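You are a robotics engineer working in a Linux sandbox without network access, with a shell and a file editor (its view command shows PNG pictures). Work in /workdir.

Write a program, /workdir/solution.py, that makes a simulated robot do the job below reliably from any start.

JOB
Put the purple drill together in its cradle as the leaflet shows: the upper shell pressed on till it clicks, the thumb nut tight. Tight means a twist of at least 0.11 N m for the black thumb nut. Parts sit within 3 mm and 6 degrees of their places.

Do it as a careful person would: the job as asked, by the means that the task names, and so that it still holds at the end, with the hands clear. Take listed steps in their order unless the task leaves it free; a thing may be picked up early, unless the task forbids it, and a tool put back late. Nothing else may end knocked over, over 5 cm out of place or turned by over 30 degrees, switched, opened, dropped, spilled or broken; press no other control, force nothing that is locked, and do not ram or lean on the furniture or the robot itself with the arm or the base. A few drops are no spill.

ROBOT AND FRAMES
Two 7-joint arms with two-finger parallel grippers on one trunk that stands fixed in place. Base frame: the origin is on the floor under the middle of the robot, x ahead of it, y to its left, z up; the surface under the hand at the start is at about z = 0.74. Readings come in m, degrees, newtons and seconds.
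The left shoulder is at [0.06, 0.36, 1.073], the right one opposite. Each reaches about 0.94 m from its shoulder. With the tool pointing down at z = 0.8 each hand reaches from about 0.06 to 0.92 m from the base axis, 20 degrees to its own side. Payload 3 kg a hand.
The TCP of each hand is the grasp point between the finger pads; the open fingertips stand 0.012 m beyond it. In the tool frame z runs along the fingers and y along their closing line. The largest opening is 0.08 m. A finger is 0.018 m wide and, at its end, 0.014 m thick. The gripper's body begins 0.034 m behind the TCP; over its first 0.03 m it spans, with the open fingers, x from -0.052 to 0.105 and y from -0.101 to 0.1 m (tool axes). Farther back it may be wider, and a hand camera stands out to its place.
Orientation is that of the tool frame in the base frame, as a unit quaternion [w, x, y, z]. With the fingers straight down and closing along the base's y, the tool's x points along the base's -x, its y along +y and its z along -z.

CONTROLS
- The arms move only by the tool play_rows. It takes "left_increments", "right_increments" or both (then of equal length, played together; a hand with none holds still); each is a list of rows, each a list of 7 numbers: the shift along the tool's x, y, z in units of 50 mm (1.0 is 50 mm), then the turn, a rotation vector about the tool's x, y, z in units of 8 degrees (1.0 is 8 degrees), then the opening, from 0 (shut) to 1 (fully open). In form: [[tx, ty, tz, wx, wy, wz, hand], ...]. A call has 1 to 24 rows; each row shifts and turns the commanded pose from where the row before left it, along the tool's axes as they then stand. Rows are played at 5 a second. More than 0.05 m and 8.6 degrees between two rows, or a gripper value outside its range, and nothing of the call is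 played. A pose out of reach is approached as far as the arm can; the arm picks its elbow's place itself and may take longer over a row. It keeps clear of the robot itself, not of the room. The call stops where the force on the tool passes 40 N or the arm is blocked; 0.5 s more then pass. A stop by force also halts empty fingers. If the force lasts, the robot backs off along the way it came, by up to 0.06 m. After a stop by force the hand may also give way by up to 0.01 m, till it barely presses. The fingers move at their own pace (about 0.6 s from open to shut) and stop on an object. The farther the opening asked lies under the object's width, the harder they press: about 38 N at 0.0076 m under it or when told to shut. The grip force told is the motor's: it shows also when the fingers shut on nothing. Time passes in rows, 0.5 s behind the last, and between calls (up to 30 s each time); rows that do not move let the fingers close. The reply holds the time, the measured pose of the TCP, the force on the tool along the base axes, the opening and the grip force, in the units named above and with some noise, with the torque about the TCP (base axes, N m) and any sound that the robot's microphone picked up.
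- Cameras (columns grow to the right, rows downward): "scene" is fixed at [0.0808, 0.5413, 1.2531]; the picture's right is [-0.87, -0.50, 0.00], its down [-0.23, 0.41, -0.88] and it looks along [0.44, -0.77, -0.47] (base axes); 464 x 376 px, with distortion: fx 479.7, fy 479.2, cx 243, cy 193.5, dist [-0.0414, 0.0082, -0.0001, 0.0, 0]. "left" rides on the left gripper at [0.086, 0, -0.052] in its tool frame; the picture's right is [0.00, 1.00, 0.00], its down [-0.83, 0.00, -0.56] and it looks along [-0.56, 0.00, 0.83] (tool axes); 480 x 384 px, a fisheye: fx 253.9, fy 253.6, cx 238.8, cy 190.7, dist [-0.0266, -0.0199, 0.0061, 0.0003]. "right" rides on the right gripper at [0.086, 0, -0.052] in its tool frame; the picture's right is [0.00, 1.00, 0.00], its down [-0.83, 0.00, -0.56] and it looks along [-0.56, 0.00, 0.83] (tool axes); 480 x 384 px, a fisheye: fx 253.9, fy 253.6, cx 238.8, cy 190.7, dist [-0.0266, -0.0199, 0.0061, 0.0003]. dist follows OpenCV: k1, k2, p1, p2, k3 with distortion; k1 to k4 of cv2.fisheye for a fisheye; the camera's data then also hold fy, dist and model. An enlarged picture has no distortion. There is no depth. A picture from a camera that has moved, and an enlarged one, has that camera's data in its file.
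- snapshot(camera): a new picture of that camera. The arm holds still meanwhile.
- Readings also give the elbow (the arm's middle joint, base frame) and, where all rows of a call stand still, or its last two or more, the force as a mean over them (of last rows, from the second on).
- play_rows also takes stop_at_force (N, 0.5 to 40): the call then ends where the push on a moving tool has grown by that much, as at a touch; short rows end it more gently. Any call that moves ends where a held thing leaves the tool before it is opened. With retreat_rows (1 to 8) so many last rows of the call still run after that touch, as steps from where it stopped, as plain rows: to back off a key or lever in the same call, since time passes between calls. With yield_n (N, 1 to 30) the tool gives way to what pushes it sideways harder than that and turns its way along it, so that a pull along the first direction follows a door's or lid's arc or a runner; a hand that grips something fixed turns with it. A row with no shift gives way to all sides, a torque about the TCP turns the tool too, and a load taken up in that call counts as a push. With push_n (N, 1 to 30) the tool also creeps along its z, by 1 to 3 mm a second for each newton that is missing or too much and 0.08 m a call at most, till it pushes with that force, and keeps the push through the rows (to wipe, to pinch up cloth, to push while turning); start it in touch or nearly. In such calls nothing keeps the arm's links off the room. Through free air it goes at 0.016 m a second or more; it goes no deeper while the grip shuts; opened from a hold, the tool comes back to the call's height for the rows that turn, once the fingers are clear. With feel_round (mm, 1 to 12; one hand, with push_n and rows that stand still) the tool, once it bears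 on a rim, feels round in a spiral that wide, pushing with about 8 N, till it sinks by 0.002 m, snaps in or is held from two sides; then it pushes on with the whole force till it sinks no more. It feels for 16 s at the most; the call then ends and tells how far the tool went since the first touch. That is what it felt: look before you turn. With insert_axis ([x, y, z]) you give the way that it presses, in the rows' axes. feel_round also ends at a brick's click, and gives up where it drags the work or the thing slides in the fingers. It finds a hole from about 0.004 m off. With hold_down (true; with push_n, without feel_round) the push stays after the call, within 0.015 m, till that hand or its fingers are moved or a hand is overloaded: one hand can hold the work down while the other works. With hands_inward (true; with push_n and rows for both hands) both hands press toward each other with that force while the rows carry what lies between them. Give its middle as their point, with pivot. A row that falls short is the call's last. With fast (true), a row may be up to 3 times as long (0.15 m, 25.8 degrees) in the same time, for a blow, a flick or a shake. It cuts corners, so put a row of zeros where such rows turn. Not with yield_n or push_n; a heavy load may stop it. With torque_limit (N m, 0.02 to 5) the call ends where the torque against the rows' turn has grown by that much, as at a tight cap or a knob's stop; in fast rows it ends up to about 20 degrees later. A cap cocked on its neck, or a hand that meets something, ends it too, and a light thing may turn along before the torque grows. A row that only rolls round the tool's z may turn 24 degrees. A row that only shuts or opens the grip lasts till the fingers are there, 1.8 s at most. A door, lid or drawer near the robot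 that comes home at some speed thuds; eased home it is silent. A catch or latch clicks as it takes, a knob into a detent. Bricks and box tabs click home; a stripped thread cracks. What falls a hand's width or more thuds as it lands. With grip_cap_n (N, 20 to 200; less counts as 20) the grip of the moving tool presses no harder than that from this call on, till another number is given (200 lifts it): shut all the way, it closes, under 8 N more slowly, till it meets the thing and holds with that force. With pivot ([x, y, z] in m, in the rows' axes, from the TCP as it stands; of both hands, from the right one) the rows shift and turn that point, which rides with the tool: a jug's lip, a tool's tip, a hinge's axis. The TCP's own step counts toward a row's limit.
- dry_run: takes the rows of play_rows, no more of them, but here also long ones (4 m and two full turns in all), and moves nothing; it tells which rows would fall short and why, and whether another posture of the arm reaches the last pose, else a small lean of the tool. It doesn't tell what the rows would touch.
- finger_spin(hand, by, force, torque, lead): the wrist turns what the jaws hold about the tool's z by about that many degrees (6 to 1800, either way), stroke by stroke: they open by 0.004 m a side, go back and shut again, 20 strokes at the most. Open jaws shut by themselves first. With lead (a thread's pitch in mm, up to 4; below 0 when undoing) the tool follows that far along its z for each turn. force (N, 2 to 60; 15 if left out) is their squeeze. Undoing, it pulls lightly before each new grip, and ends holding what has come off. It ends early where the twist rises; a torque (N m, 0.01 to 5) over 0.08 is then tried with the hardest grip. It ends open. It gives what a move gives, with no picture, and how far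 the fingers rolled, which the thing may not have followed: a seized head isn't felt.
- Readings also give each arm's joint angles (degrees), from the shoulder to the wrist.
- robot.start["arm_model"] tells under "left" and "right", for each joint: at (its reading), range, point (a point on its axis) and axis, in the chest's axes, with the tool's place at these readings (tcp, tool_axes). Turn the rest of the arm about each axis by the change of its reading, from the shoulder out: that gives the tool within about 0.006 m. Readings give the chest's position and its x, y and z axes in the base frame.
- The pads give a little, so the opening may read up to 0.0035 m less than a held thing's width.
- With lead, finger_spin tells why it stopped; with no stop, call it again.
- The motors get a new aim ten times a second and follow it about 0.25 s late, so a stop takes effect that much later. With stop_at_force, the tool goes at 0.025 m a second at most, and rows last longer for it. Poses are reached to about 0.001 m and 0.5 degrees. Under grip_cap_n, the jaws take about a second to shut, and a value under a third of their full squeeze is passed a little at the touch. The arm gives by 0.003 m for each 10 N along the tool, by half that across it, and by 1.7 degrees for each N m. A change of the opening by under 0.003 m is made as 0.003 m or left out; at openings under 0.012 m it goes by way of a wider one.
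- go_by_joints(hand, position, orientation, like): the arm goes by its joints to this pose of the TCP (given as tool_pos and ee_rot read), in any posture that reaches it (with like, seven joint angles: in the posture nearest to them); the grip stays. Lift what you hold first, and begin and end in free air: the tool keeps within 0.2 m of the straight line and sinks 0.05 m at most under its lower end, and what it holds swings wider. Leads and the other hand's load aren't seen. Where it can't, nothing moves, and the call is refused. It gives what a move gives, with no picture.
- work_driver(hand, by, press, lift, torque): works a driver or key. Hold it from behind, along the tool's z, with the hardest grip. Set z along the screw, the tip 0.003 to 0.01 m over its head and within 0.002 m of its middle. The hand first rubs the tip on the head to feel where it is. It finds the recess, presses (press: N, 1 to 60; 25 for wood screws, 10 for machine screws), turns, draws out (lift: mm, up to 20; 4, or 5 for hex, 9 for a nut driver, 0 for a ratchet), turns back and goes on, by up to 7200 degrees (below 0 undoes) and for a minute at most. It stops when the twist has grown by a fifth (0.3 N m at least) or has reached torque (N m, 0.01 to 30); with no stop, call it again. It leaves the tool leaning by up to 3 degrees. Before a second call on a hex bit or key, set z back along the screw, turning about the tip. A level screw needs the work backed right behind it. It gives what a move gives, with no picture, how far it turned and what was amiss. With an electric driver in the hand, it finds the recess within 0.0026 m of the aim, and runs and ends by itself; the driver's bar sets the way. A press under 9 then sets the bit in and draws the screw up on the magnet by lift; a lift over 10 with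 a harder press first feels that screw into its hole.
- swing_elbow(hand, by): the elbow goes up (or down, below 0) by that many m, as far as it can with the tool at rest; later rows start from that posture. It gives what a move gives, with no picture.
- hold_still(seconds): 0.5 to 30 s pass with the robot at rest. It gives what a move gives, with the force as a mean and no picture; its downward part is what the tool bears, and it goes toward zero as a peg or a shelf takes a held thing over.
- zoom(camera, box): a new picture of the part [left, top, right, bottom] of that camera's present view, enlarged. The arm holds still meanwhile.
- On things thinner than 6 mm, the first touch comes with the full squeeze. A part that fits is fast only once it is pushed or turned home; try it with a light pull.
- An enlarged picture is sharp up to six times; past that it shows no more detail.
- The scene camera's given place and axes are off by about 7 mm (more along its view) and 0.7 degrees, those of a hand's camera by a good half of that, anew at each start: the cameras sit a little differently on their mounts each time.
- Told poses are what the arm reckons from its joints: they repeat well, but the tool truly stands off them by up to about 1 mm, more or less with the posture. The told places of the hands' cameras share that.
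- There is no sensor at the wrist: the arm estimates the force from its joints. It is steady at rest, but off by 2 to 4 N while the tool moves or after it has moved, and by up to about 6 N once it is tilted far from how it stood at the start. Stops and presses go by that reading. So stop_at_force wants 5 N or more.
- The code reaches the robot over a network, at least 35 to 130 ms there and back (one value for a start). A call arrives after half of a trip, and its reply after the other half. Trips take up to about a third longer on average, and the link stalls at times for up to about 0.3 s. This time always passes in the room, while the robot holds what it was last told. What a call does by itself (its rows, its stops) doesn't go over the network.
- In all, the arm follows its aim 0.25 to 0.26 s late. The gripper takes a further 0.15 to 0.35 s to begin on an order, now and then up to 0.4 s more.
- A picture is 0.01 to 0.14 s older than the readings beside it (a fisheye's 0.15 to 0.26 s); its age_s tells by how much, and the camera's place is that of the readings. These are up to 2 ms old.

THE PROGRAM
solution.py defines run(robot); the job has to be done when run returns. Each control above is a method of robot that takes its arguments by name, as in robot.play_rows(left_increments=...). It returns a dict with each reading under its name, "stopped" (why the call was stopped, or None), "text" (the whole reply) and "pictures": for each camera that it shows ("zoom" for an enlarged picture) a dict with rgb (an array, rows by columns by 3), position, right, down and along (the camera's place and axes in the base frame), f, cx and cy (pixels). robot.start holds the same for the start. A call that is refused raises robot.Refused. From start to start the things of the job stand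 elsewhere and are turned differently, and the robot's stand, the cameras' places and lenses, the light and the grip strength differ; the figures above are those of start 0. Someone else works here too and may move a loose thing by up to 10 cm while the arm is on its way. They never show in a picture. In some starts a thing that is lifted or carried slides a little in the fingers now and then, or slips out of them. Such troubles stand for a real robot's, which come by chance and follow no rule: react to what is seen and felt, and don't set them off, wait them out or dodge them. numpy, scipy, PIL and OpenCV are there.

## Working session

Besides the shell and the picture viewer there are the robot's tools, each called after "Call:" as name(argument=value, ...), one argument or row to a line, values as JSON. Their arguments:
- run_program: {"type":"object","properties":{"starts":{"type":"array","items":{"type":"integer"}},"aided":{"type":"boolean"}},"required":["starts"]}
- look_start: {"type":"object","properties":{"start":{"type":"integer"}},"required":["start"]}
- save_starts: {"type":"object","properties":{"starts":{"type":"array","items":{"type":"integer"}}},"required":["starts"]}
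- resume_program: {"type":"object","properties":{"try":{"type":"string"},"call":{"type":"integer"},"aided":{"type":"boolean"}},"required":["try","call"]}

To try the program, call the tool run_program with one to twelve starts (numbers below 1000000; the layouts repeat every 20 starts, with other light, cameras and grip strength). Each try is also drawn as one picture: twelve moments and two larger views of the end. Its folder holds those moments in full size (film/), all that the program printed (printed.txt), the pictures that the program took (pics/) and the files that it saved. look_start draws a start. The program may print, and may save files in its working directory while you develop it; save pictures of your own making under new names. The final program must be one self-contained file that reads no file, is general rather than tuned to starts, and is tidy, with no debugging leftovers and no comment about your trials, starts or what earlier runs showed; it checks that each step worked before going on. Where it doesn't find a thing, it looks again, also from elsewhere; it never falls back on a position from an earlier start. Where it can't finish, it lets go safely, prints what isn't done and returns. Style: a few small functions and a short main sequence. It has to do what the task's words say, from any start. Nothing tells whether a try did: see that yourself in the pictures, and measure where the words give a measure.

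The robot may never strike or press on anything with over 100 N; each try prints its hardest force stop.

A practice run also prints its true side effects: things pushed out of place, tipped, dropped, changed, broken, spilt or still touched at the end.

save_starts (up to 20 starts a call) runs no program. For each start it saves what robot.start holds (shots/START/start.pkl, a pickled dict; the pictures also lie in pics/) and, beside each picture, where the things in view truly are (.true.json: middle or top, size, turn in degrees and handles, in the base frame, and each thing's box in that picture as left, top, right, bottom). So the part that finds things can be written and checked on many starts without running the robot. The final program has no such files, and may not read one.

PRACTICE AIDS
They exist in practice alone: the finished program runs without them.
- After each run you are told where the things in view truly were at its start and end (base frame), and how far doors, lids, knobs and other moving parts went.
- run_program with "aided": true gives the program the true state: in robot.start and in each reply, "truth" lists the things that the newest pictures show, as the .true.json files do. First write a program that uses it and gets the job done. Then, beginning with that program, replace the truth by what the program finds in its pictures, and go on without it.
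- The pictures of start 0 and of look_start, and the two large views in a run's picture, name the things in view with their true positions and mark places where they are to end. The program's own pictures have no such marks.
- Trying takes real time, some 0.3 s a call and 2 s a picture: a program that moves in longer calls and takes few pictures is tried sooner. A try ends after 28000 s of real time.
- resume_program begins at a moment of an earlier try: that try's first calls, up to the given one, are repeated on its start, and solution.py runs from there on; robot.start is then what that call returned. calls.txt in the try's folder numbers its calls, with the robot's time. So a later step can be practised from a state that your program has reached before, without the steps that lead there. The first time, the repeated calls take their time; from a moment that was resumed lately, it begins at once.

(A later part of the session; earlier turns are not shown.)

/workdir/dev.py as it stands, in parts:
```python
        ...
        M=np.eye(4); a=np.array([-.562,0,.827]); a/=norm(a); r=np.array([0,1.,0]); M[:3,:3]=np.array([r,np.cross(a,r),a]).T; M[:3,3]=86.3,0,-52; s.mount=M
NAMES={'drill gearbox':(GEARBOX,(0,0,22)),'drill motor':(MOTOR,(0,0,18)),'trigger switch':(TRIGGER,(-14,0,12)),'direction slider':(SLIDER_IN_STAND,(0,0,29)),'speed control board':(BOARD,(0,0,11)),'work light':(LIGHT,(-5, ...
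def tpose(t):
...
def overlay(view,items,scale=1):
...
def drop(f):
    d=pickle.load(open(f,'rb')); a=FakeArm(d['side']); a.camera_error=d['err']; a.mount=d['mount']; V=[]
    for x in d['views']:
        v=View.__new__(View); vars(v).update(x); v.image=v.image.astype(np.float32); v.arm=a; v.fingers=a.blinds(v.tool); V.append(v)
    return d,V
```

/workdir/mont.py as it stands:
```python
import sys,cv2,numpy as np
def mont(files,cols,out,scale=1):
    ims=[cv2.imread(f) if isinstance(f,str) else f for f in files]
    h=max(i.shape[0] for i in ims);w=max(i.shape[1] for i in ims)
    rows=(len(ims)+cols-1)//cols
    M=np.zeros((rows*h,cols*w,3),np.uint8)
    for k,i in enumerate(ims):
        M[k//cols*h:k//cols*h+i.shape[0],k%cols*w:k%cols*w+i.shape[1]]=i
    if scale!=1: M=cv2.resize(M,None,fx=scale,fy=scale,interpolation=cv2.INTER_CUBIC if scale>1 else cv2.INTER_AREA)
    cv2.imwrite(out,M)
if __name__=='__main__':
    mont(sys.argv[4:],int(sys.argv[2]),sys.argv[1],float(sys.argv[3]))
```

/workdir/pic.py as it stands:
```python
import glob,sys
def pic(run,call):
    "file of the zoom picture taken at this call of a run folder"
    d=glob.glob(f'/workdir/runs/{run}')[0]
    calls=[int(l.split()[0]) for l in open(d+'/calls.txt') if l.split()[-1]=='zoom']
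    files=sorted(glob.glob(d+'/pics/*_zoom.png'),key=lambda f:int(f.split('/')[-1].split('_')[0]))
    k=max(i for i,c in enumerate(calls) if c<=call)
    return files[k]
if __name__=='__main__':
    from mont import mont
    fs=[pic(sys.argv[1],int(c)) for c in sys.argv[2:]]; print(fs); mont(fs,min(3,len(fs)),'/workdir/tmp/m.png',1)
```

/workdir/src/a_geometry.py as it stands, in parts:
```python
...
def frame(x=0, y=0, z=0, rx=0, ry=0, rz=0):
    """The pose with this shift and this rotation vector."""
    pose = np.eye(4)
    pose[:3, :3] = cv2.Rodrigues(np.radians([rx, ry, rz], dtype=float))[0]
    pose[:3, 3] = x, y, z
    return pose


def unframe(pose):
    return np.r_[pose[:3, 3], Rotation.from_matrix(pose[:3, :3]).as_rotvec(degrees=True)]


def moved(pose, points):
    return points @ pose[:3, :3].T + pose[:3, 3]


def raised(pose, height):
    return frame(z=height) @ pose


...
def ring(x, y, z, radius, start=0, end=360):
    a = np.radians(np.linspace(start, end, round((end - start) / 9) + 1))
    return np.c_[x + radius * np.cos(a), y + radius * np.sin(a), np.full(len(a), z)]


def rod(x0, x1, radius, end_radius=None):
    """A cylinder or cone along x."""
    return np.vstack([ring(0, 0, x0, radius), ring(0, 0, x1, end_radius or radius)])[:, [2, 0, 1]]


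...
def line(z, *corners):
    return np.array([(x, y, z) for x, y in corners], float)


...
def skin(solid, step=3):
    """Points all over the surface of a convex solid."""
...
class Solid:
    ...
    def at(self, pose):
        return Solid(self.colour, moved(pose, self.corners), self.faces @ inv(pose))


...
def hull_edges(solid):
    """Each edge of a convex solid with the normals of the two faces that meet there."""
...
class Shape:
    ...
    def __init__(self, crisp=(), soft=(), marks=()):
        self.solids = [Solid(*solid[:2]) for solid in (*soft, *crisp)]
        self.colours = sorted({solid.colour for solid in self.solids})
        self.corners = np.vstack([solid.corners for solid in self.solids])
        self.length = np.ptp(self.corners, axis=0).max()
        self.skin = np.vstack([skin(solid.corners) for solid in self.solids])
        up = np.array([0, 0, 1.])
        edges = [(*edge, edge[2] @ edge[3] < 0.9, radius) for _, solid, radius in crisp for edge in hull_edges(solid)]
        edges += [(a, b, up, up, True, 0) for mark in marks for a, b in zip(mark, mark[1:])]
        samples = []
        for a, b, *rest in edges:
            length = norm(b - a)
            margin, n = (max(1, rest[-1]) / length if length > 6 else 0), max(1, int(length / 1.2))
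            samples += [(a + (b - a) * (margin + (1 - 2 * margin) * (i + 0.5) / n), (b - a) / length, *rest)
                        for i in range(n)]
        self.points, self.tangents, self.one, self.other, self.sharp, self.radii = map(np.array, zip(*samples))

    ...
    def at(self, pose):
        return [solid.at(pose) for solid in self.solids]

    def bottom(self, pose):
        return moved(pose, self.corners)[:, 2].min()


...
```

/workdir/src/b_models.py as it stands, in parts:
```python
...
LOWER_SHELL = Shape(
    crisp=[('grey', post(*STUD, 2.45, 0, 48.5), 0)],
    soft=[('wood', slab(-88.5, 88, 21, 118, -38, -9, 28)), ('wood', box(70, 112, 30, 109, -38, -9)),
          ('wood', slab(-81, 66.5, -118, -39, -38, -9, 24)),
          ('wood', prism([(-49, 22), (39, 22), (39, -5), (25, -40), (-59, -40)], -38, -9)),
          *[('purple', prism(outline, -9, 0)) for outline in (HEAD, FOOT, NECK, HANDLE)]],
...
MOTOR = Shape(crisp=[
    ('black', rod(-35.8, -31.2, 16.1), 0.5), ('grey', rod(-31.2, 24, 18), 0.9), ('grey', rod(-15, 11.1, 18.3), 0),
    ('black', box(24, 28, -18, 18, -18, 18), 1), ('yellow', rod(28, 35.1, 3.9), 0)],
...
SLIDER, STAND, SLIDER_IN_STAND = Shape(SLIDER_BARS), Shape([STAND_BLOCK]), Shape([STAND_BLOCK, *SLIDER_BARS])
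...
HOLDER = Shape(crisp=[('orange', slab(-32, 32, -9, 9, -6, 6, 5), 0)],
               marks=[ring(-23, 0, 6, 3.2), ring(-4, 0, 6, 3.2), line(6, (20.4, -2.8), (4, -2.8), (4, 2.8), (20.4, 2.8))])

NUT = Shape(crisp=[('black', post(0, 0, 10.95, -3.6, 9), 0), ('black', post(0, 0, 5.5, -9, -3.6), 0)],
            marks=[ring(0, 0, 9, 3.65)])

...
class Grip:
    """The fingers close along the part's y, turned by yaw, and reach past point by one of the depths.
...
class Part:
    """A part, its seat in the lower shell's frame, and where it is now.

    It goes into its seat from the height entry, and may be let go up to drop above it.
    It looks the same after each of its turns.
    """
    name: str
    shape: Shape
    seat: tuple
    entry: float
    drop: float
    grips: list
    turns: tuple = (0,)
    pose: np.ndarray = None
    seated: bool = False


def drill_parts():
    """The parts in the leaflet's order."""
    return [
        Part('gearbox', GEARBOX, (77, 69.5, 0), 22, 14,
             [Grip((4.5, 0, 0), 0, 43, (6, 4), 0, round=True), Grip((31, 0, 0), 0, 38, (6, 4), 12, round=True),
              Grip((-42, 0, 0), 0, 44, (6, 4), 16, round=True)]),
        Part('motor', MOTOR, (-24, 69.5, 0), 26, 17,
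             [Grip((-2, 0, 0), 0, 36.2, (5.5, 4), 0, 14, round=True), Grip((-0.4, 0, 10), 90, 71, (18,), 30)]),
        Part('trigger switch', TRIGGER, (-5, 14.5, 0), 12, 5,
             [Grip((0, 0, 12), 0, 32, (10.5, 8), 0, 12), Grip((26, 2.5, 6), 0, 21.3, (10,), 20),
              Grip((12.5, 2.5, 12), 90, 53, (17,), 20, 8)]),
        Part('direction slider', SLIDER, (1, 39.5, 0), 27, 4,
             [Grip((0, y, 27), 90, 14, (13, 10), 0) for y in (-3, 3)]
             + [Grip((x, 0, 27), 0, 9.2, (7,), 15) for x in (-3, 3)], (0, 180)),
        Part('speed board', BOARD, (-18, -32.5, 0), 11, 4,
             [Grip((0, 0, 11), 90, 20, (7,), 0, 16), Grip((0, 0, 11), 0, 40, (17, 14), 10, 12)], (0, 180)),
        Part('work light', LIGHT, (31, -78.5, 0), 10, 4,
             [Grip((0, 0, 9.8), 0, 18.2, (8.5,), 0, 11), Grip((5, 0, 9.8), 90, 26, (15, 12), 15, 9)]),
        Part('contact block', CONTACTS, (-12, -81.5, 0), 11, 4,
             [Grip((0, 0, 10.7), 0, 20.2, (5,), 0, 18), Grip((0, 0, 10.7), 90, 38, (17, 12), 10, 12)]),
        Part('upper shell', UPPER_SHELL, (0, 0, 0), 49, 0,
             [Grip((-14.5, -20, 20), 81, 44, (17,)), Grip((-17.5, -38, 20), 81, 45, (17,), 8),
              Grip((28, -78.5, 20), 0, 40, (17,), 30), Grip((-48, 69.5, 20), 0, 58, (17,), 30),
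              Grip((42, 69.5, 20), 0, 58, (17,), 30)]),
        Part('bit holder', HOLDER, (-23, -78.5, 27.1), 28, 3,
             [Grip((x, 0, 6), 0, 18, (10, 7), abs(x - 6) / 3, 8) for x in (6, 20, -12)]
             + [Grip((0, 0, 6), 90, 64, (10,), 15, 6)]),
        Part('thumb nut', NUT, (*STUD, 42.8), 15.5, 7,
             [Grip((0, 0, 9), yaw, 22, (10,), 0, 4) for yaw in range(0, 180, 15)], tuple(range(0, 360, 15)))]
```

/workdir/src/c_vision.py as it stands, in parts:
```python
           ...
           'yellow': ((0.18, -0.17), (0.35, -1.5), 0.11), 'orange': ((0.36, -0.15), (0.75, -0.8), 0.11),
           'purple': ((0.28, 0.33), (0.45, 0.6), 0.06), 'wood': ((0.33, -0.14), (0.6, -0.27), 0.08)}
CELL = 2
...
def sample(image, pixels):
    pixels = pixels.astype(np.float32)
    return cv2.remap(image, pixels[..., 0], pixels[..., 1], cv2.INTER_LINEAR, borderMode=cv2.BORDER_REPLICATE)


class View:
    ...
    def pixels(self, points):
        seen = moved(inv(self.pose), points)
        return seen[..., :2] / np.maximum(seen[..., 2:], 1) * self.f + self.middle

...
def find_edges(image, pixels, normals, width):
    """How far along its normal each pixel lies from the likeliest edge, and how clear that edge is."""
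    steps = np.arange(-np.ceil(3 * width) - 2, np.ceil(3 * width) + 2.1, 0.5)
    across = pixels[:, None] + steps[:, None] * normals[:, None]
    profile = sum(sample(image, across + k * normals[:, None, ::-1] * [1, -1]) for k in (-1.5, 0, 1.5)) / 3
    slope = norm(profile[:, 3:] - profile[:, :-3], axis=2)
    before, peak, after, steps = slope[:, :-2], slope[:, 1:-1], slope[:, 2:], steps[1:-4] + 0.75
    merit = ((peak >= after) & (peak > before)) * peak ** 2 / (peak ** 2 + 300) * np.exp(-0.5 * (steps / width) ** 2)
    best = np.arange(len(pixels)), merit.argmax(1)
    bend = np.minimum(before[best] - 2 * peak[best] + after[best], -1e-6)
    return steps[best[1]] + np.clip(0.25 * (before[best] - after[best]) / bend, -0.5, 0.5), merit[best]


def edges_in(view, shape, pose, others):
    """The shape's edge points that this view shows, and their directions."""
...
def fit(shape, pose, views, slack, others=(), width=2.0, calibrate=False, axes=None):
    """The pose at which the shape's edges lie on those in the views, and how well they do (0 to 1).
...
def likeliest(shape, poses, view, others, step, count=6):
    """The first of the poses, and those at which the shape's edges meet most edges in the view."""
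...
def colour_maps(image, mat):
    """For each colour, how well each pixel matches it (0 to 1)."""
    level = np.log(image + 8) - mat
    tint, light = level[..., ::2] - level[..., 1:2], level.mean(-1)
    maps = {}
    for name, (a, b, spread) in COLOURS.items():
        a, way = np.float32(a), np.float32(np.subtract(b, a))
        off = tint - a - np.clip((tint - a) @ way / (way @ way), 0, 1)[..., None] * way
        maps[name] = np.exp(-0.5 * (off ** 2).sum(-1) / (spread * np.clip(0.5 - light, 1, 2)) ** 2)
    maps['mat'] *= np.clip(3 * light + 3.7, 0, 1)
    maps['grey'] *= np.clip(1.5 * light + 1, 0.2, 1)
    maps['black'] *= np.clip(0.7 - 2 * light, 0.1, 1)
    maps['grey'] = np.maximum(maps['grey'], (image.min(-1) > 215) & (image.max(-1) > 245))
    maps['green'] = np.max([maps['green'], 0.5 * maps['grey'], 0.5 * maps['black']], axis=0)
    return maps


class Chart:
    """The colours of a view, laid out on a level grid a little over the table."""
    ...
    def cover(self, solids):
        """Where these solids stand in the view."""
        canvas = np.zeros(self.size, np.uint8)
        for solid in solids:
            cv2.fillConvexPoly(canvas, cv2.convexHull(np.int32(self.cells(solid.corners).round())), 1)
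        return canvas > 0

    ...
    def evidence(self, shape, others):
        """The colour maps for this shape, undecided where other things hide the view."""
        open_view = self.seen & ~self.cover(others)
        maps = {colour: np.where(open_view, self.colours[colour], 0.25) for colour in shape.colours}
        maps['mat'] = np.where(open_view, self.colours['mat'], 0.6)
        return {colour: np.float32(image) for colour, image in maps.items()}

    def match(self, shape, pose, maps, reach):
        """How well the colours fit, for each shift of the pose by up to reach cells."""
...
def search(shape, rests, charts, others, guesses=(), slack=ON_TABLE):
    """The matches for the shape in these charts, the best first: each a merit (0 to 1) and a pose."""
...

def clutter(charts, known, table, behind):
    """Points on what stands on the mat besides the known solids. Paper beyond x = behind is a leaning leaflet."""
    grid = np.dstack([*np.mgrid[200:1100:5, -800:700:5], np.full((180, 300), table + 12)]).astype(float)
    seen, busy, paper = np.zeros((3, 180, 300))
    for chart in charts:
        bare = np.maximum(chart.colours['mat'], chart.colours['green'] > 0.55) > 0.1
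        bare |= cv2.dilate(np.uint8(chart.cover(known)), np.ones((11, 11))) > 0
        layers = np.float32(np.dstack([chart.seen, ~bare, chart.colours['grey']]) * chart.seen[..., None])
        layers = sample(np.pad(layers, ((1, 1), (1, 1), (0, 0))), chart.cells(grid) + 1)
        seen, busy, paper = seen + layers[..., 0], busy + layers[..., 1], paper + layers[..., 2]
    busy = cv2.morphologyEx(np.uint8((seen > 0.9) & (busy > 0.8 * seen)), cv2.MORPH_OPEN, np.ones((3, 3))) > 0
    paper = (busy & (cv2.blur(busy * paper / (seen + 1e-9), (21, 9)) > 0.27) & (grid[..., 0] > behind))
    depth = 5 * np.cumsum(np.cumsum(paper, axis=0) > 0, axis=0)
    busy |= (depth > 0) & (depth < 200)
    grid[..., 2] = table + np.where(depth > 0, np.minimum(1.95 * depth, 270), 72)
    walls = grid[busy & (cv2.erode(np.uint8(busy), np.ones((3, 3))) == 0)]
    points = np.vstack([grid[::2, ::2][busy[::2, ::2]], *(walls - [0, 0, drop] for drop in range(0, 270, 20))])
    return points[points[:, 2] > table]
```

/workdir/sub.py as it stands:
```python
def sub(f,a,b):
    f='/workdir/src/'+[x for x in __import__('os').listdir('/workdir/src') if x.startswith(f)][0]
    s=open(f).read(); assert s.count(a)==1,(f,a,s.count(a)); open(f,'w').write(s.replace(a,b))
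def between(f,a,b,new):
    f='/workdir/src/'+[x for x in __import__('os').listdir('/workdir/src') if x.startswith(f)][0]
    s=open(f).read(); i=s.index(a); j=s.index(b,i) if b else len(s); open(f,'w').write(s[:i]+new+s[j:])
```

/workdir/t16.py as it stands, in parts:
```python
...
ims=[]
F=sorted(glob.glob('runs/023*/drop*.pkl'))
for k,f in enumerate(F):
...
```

```bash
cd /workdir && python - <<'EOF'
from sub import *
sub('a',"""        up = np.array([0, 0, 1.])
        edges = [(*edge, edge[2] @ edge[3] < 0.9, radius) for _, solid, radius in crisp for edge in hull_edges(solid)]
        edges += [(a, b, up, up, True, 0) for mark in marks for a, b in zip(mark, mark[1:])]
""","""        edges = [(*edge, edge[2] @ edge[3] < 0.9, radius) for _, solid, radius in crisp for edge in hull_edges(solid)]
        for mark in marks:
            facing = np.array([0, 0, np.copysign(1, mark[0, 2])])
            edges += [(a, b, facing, facing, True, 0) for a, b in zip(mark, mark[1:])]
""")
sub('b',"""               marks=[ring(-23, 0, 6, 3.2), ring(-4, 0, 6, 3.2), line(6, (20.4, -2.8), (4, -2.8), (4, 2.8), (20.4, 2.8))])""",
"""               marks=[*(ring(x, 0, z, 3.2) for x in (-23, -4) for z in (-6, 6)),
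                      line(6, (20.4, -2.8), (4, -2.8), (4, 2.8), (20.4, 2.8))])""")
sub('b',"marks=[ring(0, 0, 9, 3.65)])","marks=[ring(0, 0, 9, 3.65), ring(0, 0, -9, 3.65)])")
between('b','''    It goes into its seat from the height entry''','''def drill_parts''','''    It goes into its seat from the height entry, and may be let go up to drop above it.
    It looks the same after each of its turns about z, and after each of its flips about x and y.
    """
    name: str
    shape: Shape
    seat: tuple
    entry: float
    drop: float
    grips: list
    turns: tuple = (0,)
    flips: tuple = ()
    pose: np.ndarray = None
    seated: bool = False
    failed_grips: tuple = ()

    def likenesses(self):
        return [frame(0, 0, 0, *flip) @ frame(rz=turn) for flip in ((0, 0), *self.flips) for turn in self.turns]

    def rests(self):
        """The different ways in which the part can lie on a level of height 0, the upright one first."""
        found = []
        for rx, ry in (0, 0), (180, 0), (90, 0), (-90, 0), (0, 90), (0, -90):
            rest = frame(rx=rx, ry=ry)
            known = any((rest @ same)[2, :3] @ other[2, :3] > 0.9 for same in self.likenesses() for other in found)
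            if not known and np.ptp(moved(rest, self.shape.corners)[:, 2]) < 60:
                found.append(raised(rest, -self.shape.bottom(rest)))
        return found


''')
sub('b',"""Grip((-42, 0, 0), 0, 44, (6, 4), 16, round=True)]),""","""Grip((-42, 0, 0), 0, 44, (6, 4), 16, round=True)], flips=((180, 0),)),""")
sub('b',"""Grip((-0.4, 0, 10), 90, 71, (18,), 30)]),""","""Grip((-0.4, 0, 10), 90, 71, (18,), 30)],
             flips=((90, 0), (180, 0), (-90, 0))),""")
sub('b',"""for x in (-3, 3)], (0, 180)),""","""for x in (-3, 3)], (0, 180), ((180, 0),)),""")
sub('b',"""Grip((5, 0, 9.8), 90, 26, (15, 12), 15, 9)]),""","""Grip((5, 0, 9.8), 90, 26, (15, 12), 15, 9)], flips=((180, 0),)),""")
sub('b',"""Grip((0, 0, 10.7), 90, 38, (17, 12), 10, 12)]),""","""Grip((0, 0, 10.7), 90, 38, (17, 12), 10, 12)], flips=((0, 180),)),""")
between('c','''        open_view = self.seen & ~self.cover(others)''','''        return {colour: np.float32(image)''','''        open_view = self.seen & ~self.cover(others)
        maps = {'mat': np.where(open_view, self.colours['mat'], 0.6)}
        for colour in shape.colours:
            telling = self.seen & ~self.cover(solid for solid in others if solid.colour in shape.colours)
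            maps[colour] = np.maximum(telling * self.colours[colour], 0.25 * ~open_view)
''')
sub('c','''def clutter(charts''','''def recognise(shape, rests, charts, others):
    """The pose of a shape that may lie anyhow, or None. The first chart is taken from above, the others at a slant."""
    views, starts, found = [chart.view for chart in charts], [], [(0, None)]
    for _, pose in search(shape, rests, charts[:1], others, slack=(4, 4, 4, 1, 1, 5))[:12]:
        ray = charts[0].eye - pose[:3, 3]
        along = [frame(*ray / ray[2] * rise) @ pose for rise in sorted(range(-24, 25), key=abs)]
        starts += likeliest(shape, along, views[1], others, 2, count=2)
    for start in starts:
        pose, merit = fit(shape, start, views, (4, 4, 4, 10, 10, 10), others, width=2.5)
        edges = sum(len(edges_in(view, shape, pose, others)[0]) for view in views)
        found.append((np.sqrt(edges) * (merit - 0.28), pose))
    return max(found, key=lambda match: match[0])[1]


def clutter(charts''')
EOF
cat > t17.py <<'EOF'
from dev import *
import sys
F=sorted(glob.glob('runs/023*/drop*.pkl'))
def setup(f):
    d,V=drop(f); P=drill_parts(); part=[p for p in P if p.name==d['part']][0]
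    others=LOWER_SHELL.at(d['shell'])+STAND.at(d['stand'])
    for p,q in zip(P,d['poses']):
        if p is not part and q is not None: others+=p.shape.at(q)
    return d,V,part,others
OFF={'trigger switch':(14,0,0),'work light':(5,0,0),'contact block':(0,-7.5,0)}
def report(part,pose,t):
    if pose is None: return 'NONE'
    e=moved(pose,np.array(OFF.get(part.name,(0,0,0)),float))-1000*np.array(t['centre'])
    tl=[np.degrees(np.arccos(np.clip((pose@s)[2,2],-1,1))) for s in part.likenesses()]
    tl=min(tl,key=lambda x:abs(x-t['tilt']))
    return f"{np.round(e,1)} tilt {tl:.0f}/{t['tilt']}"+(' BAD' if norm(e)>3 or abs(tl-t['tilt'])>6 else '')
if __name__=='__main__':
  ks=range(int(sys.argv[1]),len(F),2) if len(sys.argv)==2 else map(int,sys.argv[2:])
  for k in ks:
    d,V,part,others=setup(F[k]); t0=time.time(); t=d['truth']
    rests=[raised(r,d['table']+h) for r in part.rests() for h in (0,37,62)]
    m=search(part.shape,rests,[Chart(V[0],d['table'])],others,slack=(4,4,4,1,1,5)); t1=time.time()
    c=1000*np.array(t['centre']); w=[(round(float(a),2),int(norm(p[:2,3]-c[:2]))) for a,p in m]
    good=[x for x in w if x[1]<25][:1]; bad=[x for x in w if x[1]>=25][:1]
    pose=recognise(part.shape,rests,[Chart(v,d['table']) for v in (V[1],V[2],V[4])],others)
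    print(k,part.name,good,bad,report(part,pose,t),f'{t1-t0:.0f}s {time.time()-t1:.0f}s',flush=True)
    if pose is not None: cv2.imwrite(f'tmp/rec{k}.png',np.hstack([cv2.resize(overlay(v,[(part.shape,pose)]),(400,400)) for v in (V[1],V[2],V[4])]))
EOF
export OMP_NUM_THREADS=1; python t17.py 0 > tmp/o1.txt & python t17.py 1 > tmp/o2.txt; wait; cat tmp/o1.txt tmp/o2.txt | sort -n
```

```text
0 direction slider [(0.47, 0)] [(0.31, 26)] [0.8 0.5 0.3] tilt 90/90 2s 4s
1 thumb nut [(0.52, 0)] [] [0.3 0.8 0. ] tilt 1/0 3s 5s
2 trigger switch [(0.6, 13)] [] [ 0.8  0.1 -0.1] tilt 180/180 7s 7s
3 speed board [(0.46, 1)] [(0.25, 204)] [ 0.1  1.  -0.8] tilt 90/90 4s 4s
4 work light [(0.47, 5)] [(0.23, 29)] [ 0.8  0.5 -0.4] tilt 180/180 3s 2s
5 contact block [(0.54, 8)] [] [ 0.5  0.8 -0.5] tilt 1/0 4s 5s
6 bit holder [] [(0.38, 205)] [ 0.8  0.4 -0.2] tilt 1/0 4s 5s
7 motor [(0.38, 0)] [] [-0.2  0.4 -0.4] tilt 0/0 1s 1s
8 gearbox [(0.46, 0)] [] [ 0.5  0.4 -0.9] tilt 0/0 3s 2s
9 direction slider [(0.44, 0)] [(0.32, 94)] [-0.2 -0.7  0. ] tilt 0/0 2s 2s
10 thumb nut [(0.43, 0)] [] [ 0.1 -0.9  0.8] tilt 1/0 2s 5s
11 trigger switch [(0.47, 14)] [] [-0.3 -0.4  0. ] tilt 0/0 5s 5s
12 speed board [(0.56, 1)] [(0.3, 213)] [-0.1 -1.2 -0.1] tilt 91/90 5s 5s
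13 work light [(0.62, 6)] [(0.27, 103)] [-0.7 -0.8  0.1] tilt 88/90 3s 4s
14 contact block [(0.42, 7)] [] [-0.6 -0.5  0.2] tilt 180/180 3s 6s
15 motor [(0.39, 1)] [] [-0.8 -1.   0.1] tilt 0/0 2s 1s
16 gearbox [(0.34, 0)] [] [-0.2 -1.1 -0.4] tilt 180/180 2s 2s
17 direction slider [(0.51, 0)] [] [-0.6  0.4 -0.4] tilt 0/0 2s 2s
18 thumb nut [] [(0.28, 206)] NONE 2s 3s
19 trigger switch [(0.55, 14)] [] [-0.5  0.1  0.1] tilt 0/0 6s 2s
20 speed board [(0.35, 2)] [(0.22, 324)] [ 0.5  0.5 -0.4] tilt 1/0 5s 6s
21 motor [(0.38, 0)] [] [ 0.1 -0.3 -0.7] tilt 90/90 1s 1s
22 gearbox [(0.5, 0)] [] [ 0.3 -0.  -0.8] tilt 0/0 3s 3s
23 direction slider [(0.42, 1)] [(0.26, 28)] [-0.4 -0.3 -0.1] tilt 90/90 2s 4s
24 thumb nut [(0.41, 0)] [] [-0.2  0.6  0.2] tilt 1/0 3s 4s
25 trigger switch [(0.53, 13)] [] [-0.1  0.5 -0.2] tilt 0/0 7s 3s
26 speed board [(0.5, 0)] [] [-0.5  0.5 -0.1] tilt 0/0 4s 5s
27 work light [(0.31, 1)] [(0.31, 168)] [-1.   0.2 -0.6] tilt 90/90 3s 4s
28 contact block [(0.66, 8)] [] [-0.1  0.6 -0.2] tilt 179/180 3s 6s
29 bit holder [] [(0.37, 101)] [-0.3  0.5 -0. ] tilt 1/0 4s 4s
30 motor [(0.36, 1)] [] [-0.4  0.4  0.1] tilt 179/180 1s 1s
31 gearbox [(0.39, 0)] [] [-0.4 -0.2 -0.9] tilt 90/90 3s 3s
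32 direction slider [(0.35, 2)] [] [ 0.3  0.8 -0.2] tilt 0/0 2s 2s
33 thumb nut [(0.31, 0)] [] NONE 2s 3s
34 speed board [(0.49, 0)] [(0.21, 231)] [ 0.1  0.3 -0.3] tilt 90/90 4s 6s
35 work light [(0.66, 5)] [(0.29, 94)] [ 0.2  0.8 -0.4] tilt 1/0 3s 4s
36 bit holder [] [(0.57, 178)] [-2.9  0.   1.1] tilt 93/90 BAD 4s 5s
37 motor [(0.28, 0)] [] [ 0.1  0.6 -0.3] tilt 1/0 1s 1s
38 gearbox [(0.35, 0)] [] [-0.1  0.8 -0.8] tilt 89/90 3s 2s
39 direction slider [(0.47, 1)] [] [-0.7 -0.   0.1] tilt 0/0 2s 3s
40 thumb nut [(0.44, 1)] [] [-0.5 -0.   0.2] tilt 1/0 3s 4s
41 trigger switch [(0.44, 13)] [(0.23, 26)] [-0.5 -0.3 -0.1] tilt 1/0 5s 3s
42 speed board [(0.54, 1)] [] [-1.3  0.4  0.7] tilt 96/95 4s 6s
43 work light [(0.69, 4)] [(0.28, 192)] [ 0.   0.2 -0.2] tilt 179/180 3s 4s
44 contact block [(0.39, 3)] [] [ 0.  -0.5  0.5] tilt 90/90 3s 5s
45 bit holder [] [(0.48, 185)] [-0.7 -0.4  0. ] tilt 179/180 4s 6s
46 motor [(0.25, 1)] [] [-0.7 -0.4  0.1] tilt 180/180 1s 1s
47 gearbox [(0.44, 0)] [] [-0.4 -0.4 -0.9] tilt 1/0 4s 3s
```

```bash
cd /workdir && python - <<'EOF'
from sub import *
between('c','''        """The colour maps for this shape''','''        return {colour: np.float32(image)''','''        """The colour maps for this shape, without what the other things account for, and undecided where they hide it."""
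        open_view, unexplained = self.seen.copy(), np.float32(self.seen)
        for colour in {solid.colour for solid in others}:
            covered = self.cover(solid for solid in others if solid.colour == colour)
            open_view &= ~covered
            unexplained *= 1 - covered * np.minimum(1, 2 * self.colours[colour])
        maps = {colour: np.maximum(unexplained * self.colours[colour], 0.25 * ~open_view) for colour in shape.colours}
        maps['mat'] = np.where(open_view, self.colours['mat'], 0.6)
''')
EOF
cat > t18.py <<'EOF'
from t17 import *
ims=[]
for k in 33,18:
    d,V,part,others=setup(F[k]); t=d['truth']; c=1000*np.array(t['centre'])
    rests=[raised(r,d['table']+h) for r in part.rests() for h in (0,37,62)]
    m=search(part.shape,rests,[Chart(V[1],d['table'])],others,slack=(4,4,4,1,1,5)); print([(round(float(a),2),np.round(unframe(p),0).tolist()) for a,p in m[:4]],c)
    best=max([fit(NUT,frame(*c,rz=y)@frame(rx=90),[V[1],V[2],V[4]],(2,2,2,5,5,5),others) for y in range(0,360,15)],key=lambda f:f[1]); print(best[1],unframe(best[0]))
    for v in V[1:]:
        u=v.pixels(c[None])[0]; o=overlay(v,[(NUT,best[0])],2); o=np.uint8(255*(o/255)**.6)
        ims.append(cv2.getRectSubPix(o,(300,300),tuple(map(float,2*u))))
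mont(ims,4,'tmp/m.png')
EOF
export OMP_NUM_THREADS=1; python t17.py 0 6 29 36 45 10 27 & python t18.py; wait
```

```text
[(0.29, [660.0, -3.0, 748.0, 78.0, -53.0, -54.0]), (0.29, [660.0, -3.0, 748.0, 78.0, -53.0, -54.0]), (0.28, [660.0, -3.0, 749.0, 78.0, -54.0, -54.0])] [660.  -3. 751.]
0.2563520539986542 [659.9511892   -2.44027142 751.59948563  78.79878745 -53.50633435
 -51.61111983]
[] [736.  91. 772.]
0.416924935886149 [736.23716517  90.5007023  771.8475203   76.1731526   60.10141729
  58.7173601 ]
6 bit holder [(0.62, 1)] [] [ 0.8  0.4 -0.2] tilt 1/0 5s 5s
29 bit holder [] [] [-0.3  0.5 -0. ] tilt 1/0 2s 4s
36 bit holder [(0.31, 5)] [] [-0.3  0.2  0.4] tilt 94/90 3s 5s
45 bit holder [(0.65, 1)] [] [-0.7 -0.4  0. ] tilt 179/180 3s 5s
10 thumb nut [(0.42, 0)] [] [ 0.1 -0.9  0.8] tilt 1/0 2s 4s
27 work light [(0.31, 1)] [(0.31, 168)] [-1.   0.2 -0.6] tilt 90/90 3s 4s
```

View /workdir/tmp/m.png

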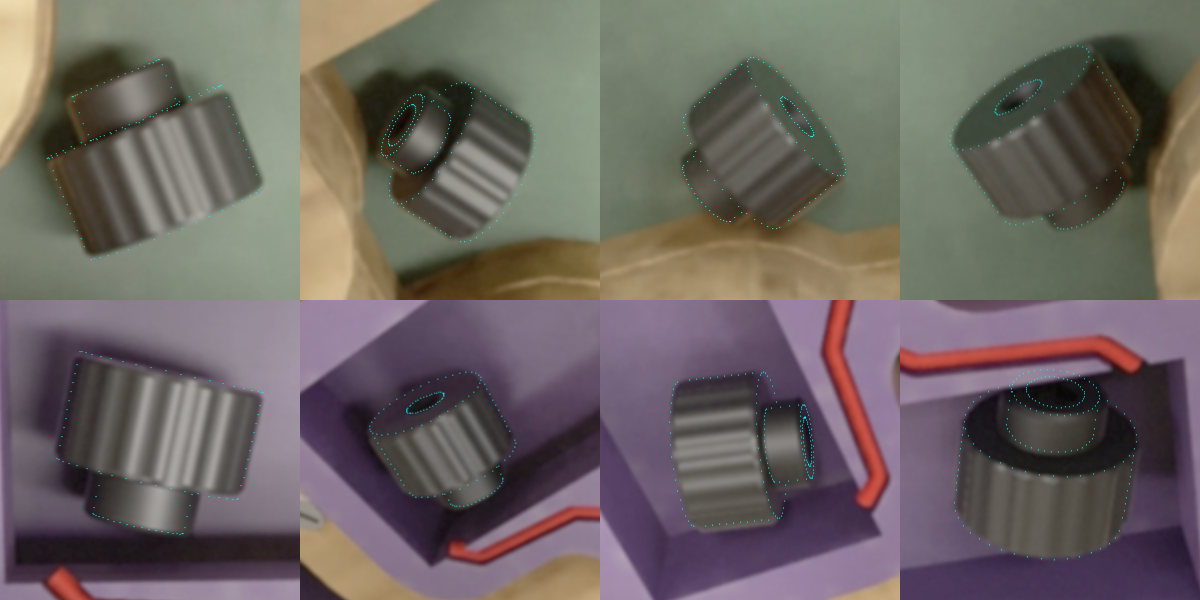

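```bash
cd /workdir && python - <<'EOF'
from sub import *
between('c','''        open_view, unexplained = self.seen.copy()''','''        maps = {colour: np.maximum(unexplained''','''        open_view, unexplained = self.seen & ~self.cover(others), np.float32(self.seen)
        for solid in sorted(others, key=lambda solid: solid.centre[2]):
            covered = self.seen & self.cover([solid])
            unexplained[covered] = np.maximum(0, 1 - 2 * self.colours[solid.colour][covered])
''')
sub('c','''    merit = ((peak >= after) & (peak > before)) * peak ** 2 / (peak ** 2 + 300) * np.exp(-0.5 * (steps / width) ** 2)
''','''    faint = 300 * np.clip(profile[:, 2:-3].mean(2) / 120, 0.2, 1)
    merit = ((peak >= after) & (peak > before)) * peak ** 2 / (peak ** 2 + faint) * np.exp(-0.5 * (steps / width) ** 2)
''')
EOF
export OMP_NUM_THREADS=1; python t17.py 0 > tmp/o1.txt & python t17.py 1 > tmp/o2.txt; wait; cat tmp/o1.txt tmp/o2.txt | sort -n | grep -E "nut|holder|BAD|NONE|\[\] \[.*\] \[|motor"; python t15.py 022_start1 022_start3 | grep -E "nut|gearbox|slider" | awk '!/slider/ || m++<2'| cut -c5-140
```

```text
1 thumb nut [(0.58, 0)] [] [0.3 0.8 0. ] tilt 1/0 3s 5s
6 bit holder [(0.62, 1)] [] [ 0.8  0.4 -0.2] tilt 1/0 4s 5s
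7 motor [(0.39, 0)] [] [-0.2  0.4 -0.4] tilt 0/0 1s 1s
10 thumb nut [(0.44, 0)] [] [ 0.1 -0.8  0.8] tilt 2/0 2s 4s
15 motor [(0.41, 1)] [] [-0.8 -1.   0.1] tilt 0/0 1s 1s
18 thumb nut [] [(0.22, 139)] [ 0.2 -0.3 -0.2] tilt 92/90 3s 3s
21 motor [(0.4, 0)] [] [ 0.1 -0.3 -0.7] tilt 90/90 1s 1s
24 thumb nut [(0.45, 1)] [] [-0.2  0.6  0.2] tilt 1/0 3s 5s
29 bit holder [(0.58, 0)] [] [-0.3  0.5 -0. ] tilt 1/0 3s 5s
30 motor [(0.38, 1)] [] [-0.4  0.4  0.1] tilt 179/180 1s 1s
33 thumb nut [(0.39, 0)] [] [0.1 0.7 0.4] tilt 91/90 2s 4s
36 bit holder [(0.31, 5)] [] [-0.6  0.8 -0.1] tilt 91/90 3s 6s
37 motor [(0.31, 0)] [] [ 0.1  0.6 -0.3] tilt 1/0 2s 1s
40 thumb nut [(0.49, 1)] [] [-0.5 -0.   0.1] tilt 0/0 4s 5s
42 speed board [(0.55, 1)] [] [-0.5  0.9  0.8] tilt 101/95 BAD 4s 8s
45 bit holder [(0.66, 1)] [] [-0.7 -0.4  0. ] tilt 179/180 4s 5s
46 motor [(0.26, 1)] [] [-0.7 -0.4  0. ] tilt 180/180 1s 1s
start1 162 gearbox e 0.54 c 0.44 m 0.35 bad [(0.15, 0.23, 0.42), (0.15, 0.25, 0.38)]
start1 459 direction slider e 0.59 c 0.63 m 0.47 bad [(0.22, 0.29, 0.6), (0.23, 0.29, 0.6)]
start1 504 direction slider e 0.16 c 0.37 m 0.10 bad [(0.08, 0.15, 0.28), (0.09, 0.14, 0.38)]
start1 923 thumb nut e 0.54 c 0.65 m 0.44 bad [(0.14, 0.18, 0.61), (0.14, 0.18, 0.62)]
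start3 130 gearbox e 0.47 c 0.47 m 0.33 bad [(0.17, 0.25, 0.45), (0.19, 0.28, 0.46)]
start3 724 thumb nut e 0.73 c 0.71 m 0.61 bad [(0.11, 0.14, 0.59), (0.15, 0.19, 0.69)]
```

```bash
cd /workdir && cat > t19.py <<'EOF'
from t17 import *
T=[]
for k in 7,15,21,30,37,46:
    d,V,part,others=setup(F[k])
    rests=[raised(r,d['table']) for r in part.rests()]
    pose=recognise(part.shape,rests,[Chart(v,d['table']) for v in (V[1],V[2],V[4])],others)
    for v in V:
        P=moved(pose,skin(rod(-30,22,18.0),2)); n=(P-pose[:3,3]); n-=np.outer(n@pose[:3,0],pose[:3,0]); e=v.pose[:3,3]-P
        P=P[(n*e).sum(1)/norm(e,axis=1)>17.5*.25]
        lv=np.log(sample(v.image,v.pixels(P)[None])[0]+8)-v.mat
        T.append(np.c_[lv[:,::2]-lv[:,1:2],lv.mean(1)])
T=np.vstack(T)
H=np.histogram2d(T[:,0],T[:,1],bins=[np.arange(-.05,.41,.05),np.arange(-.25,.26,.05)])[0]
print((100*H/H.sum()).round().astype(int)); print(np.percentile(T[:,2],[5,25,50,75,95]))
EOF
OMP_NUM_THREADS=1 python t19.py
```

```text
[[ 0  0  0  1  1  0  0  0  0  0]
 [ 0  0  0  1  2  1  0  0  0  0]
 [ 0  0  0  1  2  2  1  0  0  1]
 [ 0  0  0  1  2  3  2  2  4  2]
 [ 0  0  0  0  2  5  8 13 11  0]
 [ 0  0  0  1  4 10  8  3  0  0]
 [ 0  0  0  1  2  1  0  0  0  0]
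 [ 0  0  0  0  0  0  0  0  0  0]
 [ 0  0  0  0  0  0  0  0  0  0]]
[-0.80700552 -0.44079988 -0.15291993  0.19528961  0.60859069]
```

```bash
cd /workdir && python - <<'EOF'
from sub import *
sub('c',"""'wood': ((0.33, -0.14), (0.6, -0.27), 0.08)}""","""'wood': ((0.33, -0.14), (0.6, -0.27), 0.08),
           'steel': ((0.17, 0.16), (0.19, -0.01), 0.06)}""")
sub('c',"""    maps['green'] = np.max(""","""    maps['steel'] = np.maximum(maps['steel'], maps['grey'])
    maps['green'] = np.max(""")
sub('b',"""('grey', rod(-31.2, 24, 18), 0.9), ('grey', rod(-15, 11.1, 18.3), 0),""","""('steel', rod(-31.2, 24, 18), 0.9), ('steel', rod(-15, 11.1, 18.3), 0),""")
EOF
OMP_NUM_THREADS=1 python t17.py 0 7 15 21 30 37 46; cat t9.py; python t9.py 1 11 12 16 18 19
```

```text
7 motor [(0.49, 0)] [] [-0.2  0.4 -0.4] tilt 0/0 1s 1s
15 motor [(0.52, 1)] [] [-0.8 -1.   0.1] tilt 0/0 2s 1s
21 motor [(0.51, 0)] [] [ 0.1 -0.3 -0.7] tilt 90/90 2s 3s
30 motor [(0.44, 1)] [] [-0.4  0.4  0.1] tilt 179/180 2s 2s
37 motor [(0.41, 0)] [] [ 0.1  0.6 -0.3] tilt 1/0 2s 1s
46 motor [(0.34, 1)] [] [-0.7 -0.4  0. ] tilt 180/180 2s 2s
from t6 import *
COL={'wood':(120,170,210),'purple':(160,60,130),'grey':(170,170,170),'black':(30,30,30),'red':(0,0,220),'green':(0,140,0),'blue':(200,80,0),'yellow':(0,220,220),'orange':(0,120,255)}
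def draw(b,extra=(),sc=0.55):
    im=np.full((int(620*sc),int(1300*sc),3),(130,160,130),np.uint8)
    px=lambda P:np.int32(np.c_[(550-P[:,1])*sc,(980-P[:,0])*sc])
    for u,z in zip(px(b.clutter),b.clutter[:,2]): cv2.circle(im,tuple(map(int,u)),1,(255,255,255),-1)
    for s in sorted(b.solids(),key=lambda s:s.corners[:,2].max()): cv2.fillConvexPoly(im,cv2.convexHull(px(s.corners)),COL[s.colour])
    for c in extra: cv2.polylines(im,[cv2.convexHull(px(c))],True,(0,0,255),1)
    return im
if __name__=='__main__':
    ims=[]
    for s in map(int,sys.argv[1:]):
        b=bench_of(s); g=[c.corners for c in GEARBOX.at(b.shell@frame(77,69.5,0))]
        im=draw(b,g); cv2.putText(im,str(s),(5,25),0,0.9,(0,0,0),2); ims.append(im)
    mont(ims,2,'tmp/a.png')Traceback (most recent call last):
  File "/workdir/t9.py", line 14, in <module>
    im=draw(b,g); cv2.putText(im,str(s),(5,25),0,0.9,(0,0,0),2); ims.append(im)
  File "/workdir/t9.py", line 7, in draw
    for s in sorted(b.solids(),key=lambda s:s.corners[:,2].max()): cv2.fillConvexPoly(im,cv2.convexHull(px(s.corners)),COL[s.colour])
                                                                                                                       ~~~^^^^^^^^^^
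KeyError: 'steel'
```

```bash
cd /workdir && sed -i "s/COL={/COL={'steel':(200,200,200),/" t9.py && python t9.py 1 11 12 16 18 19
```

```text
(no output)
```

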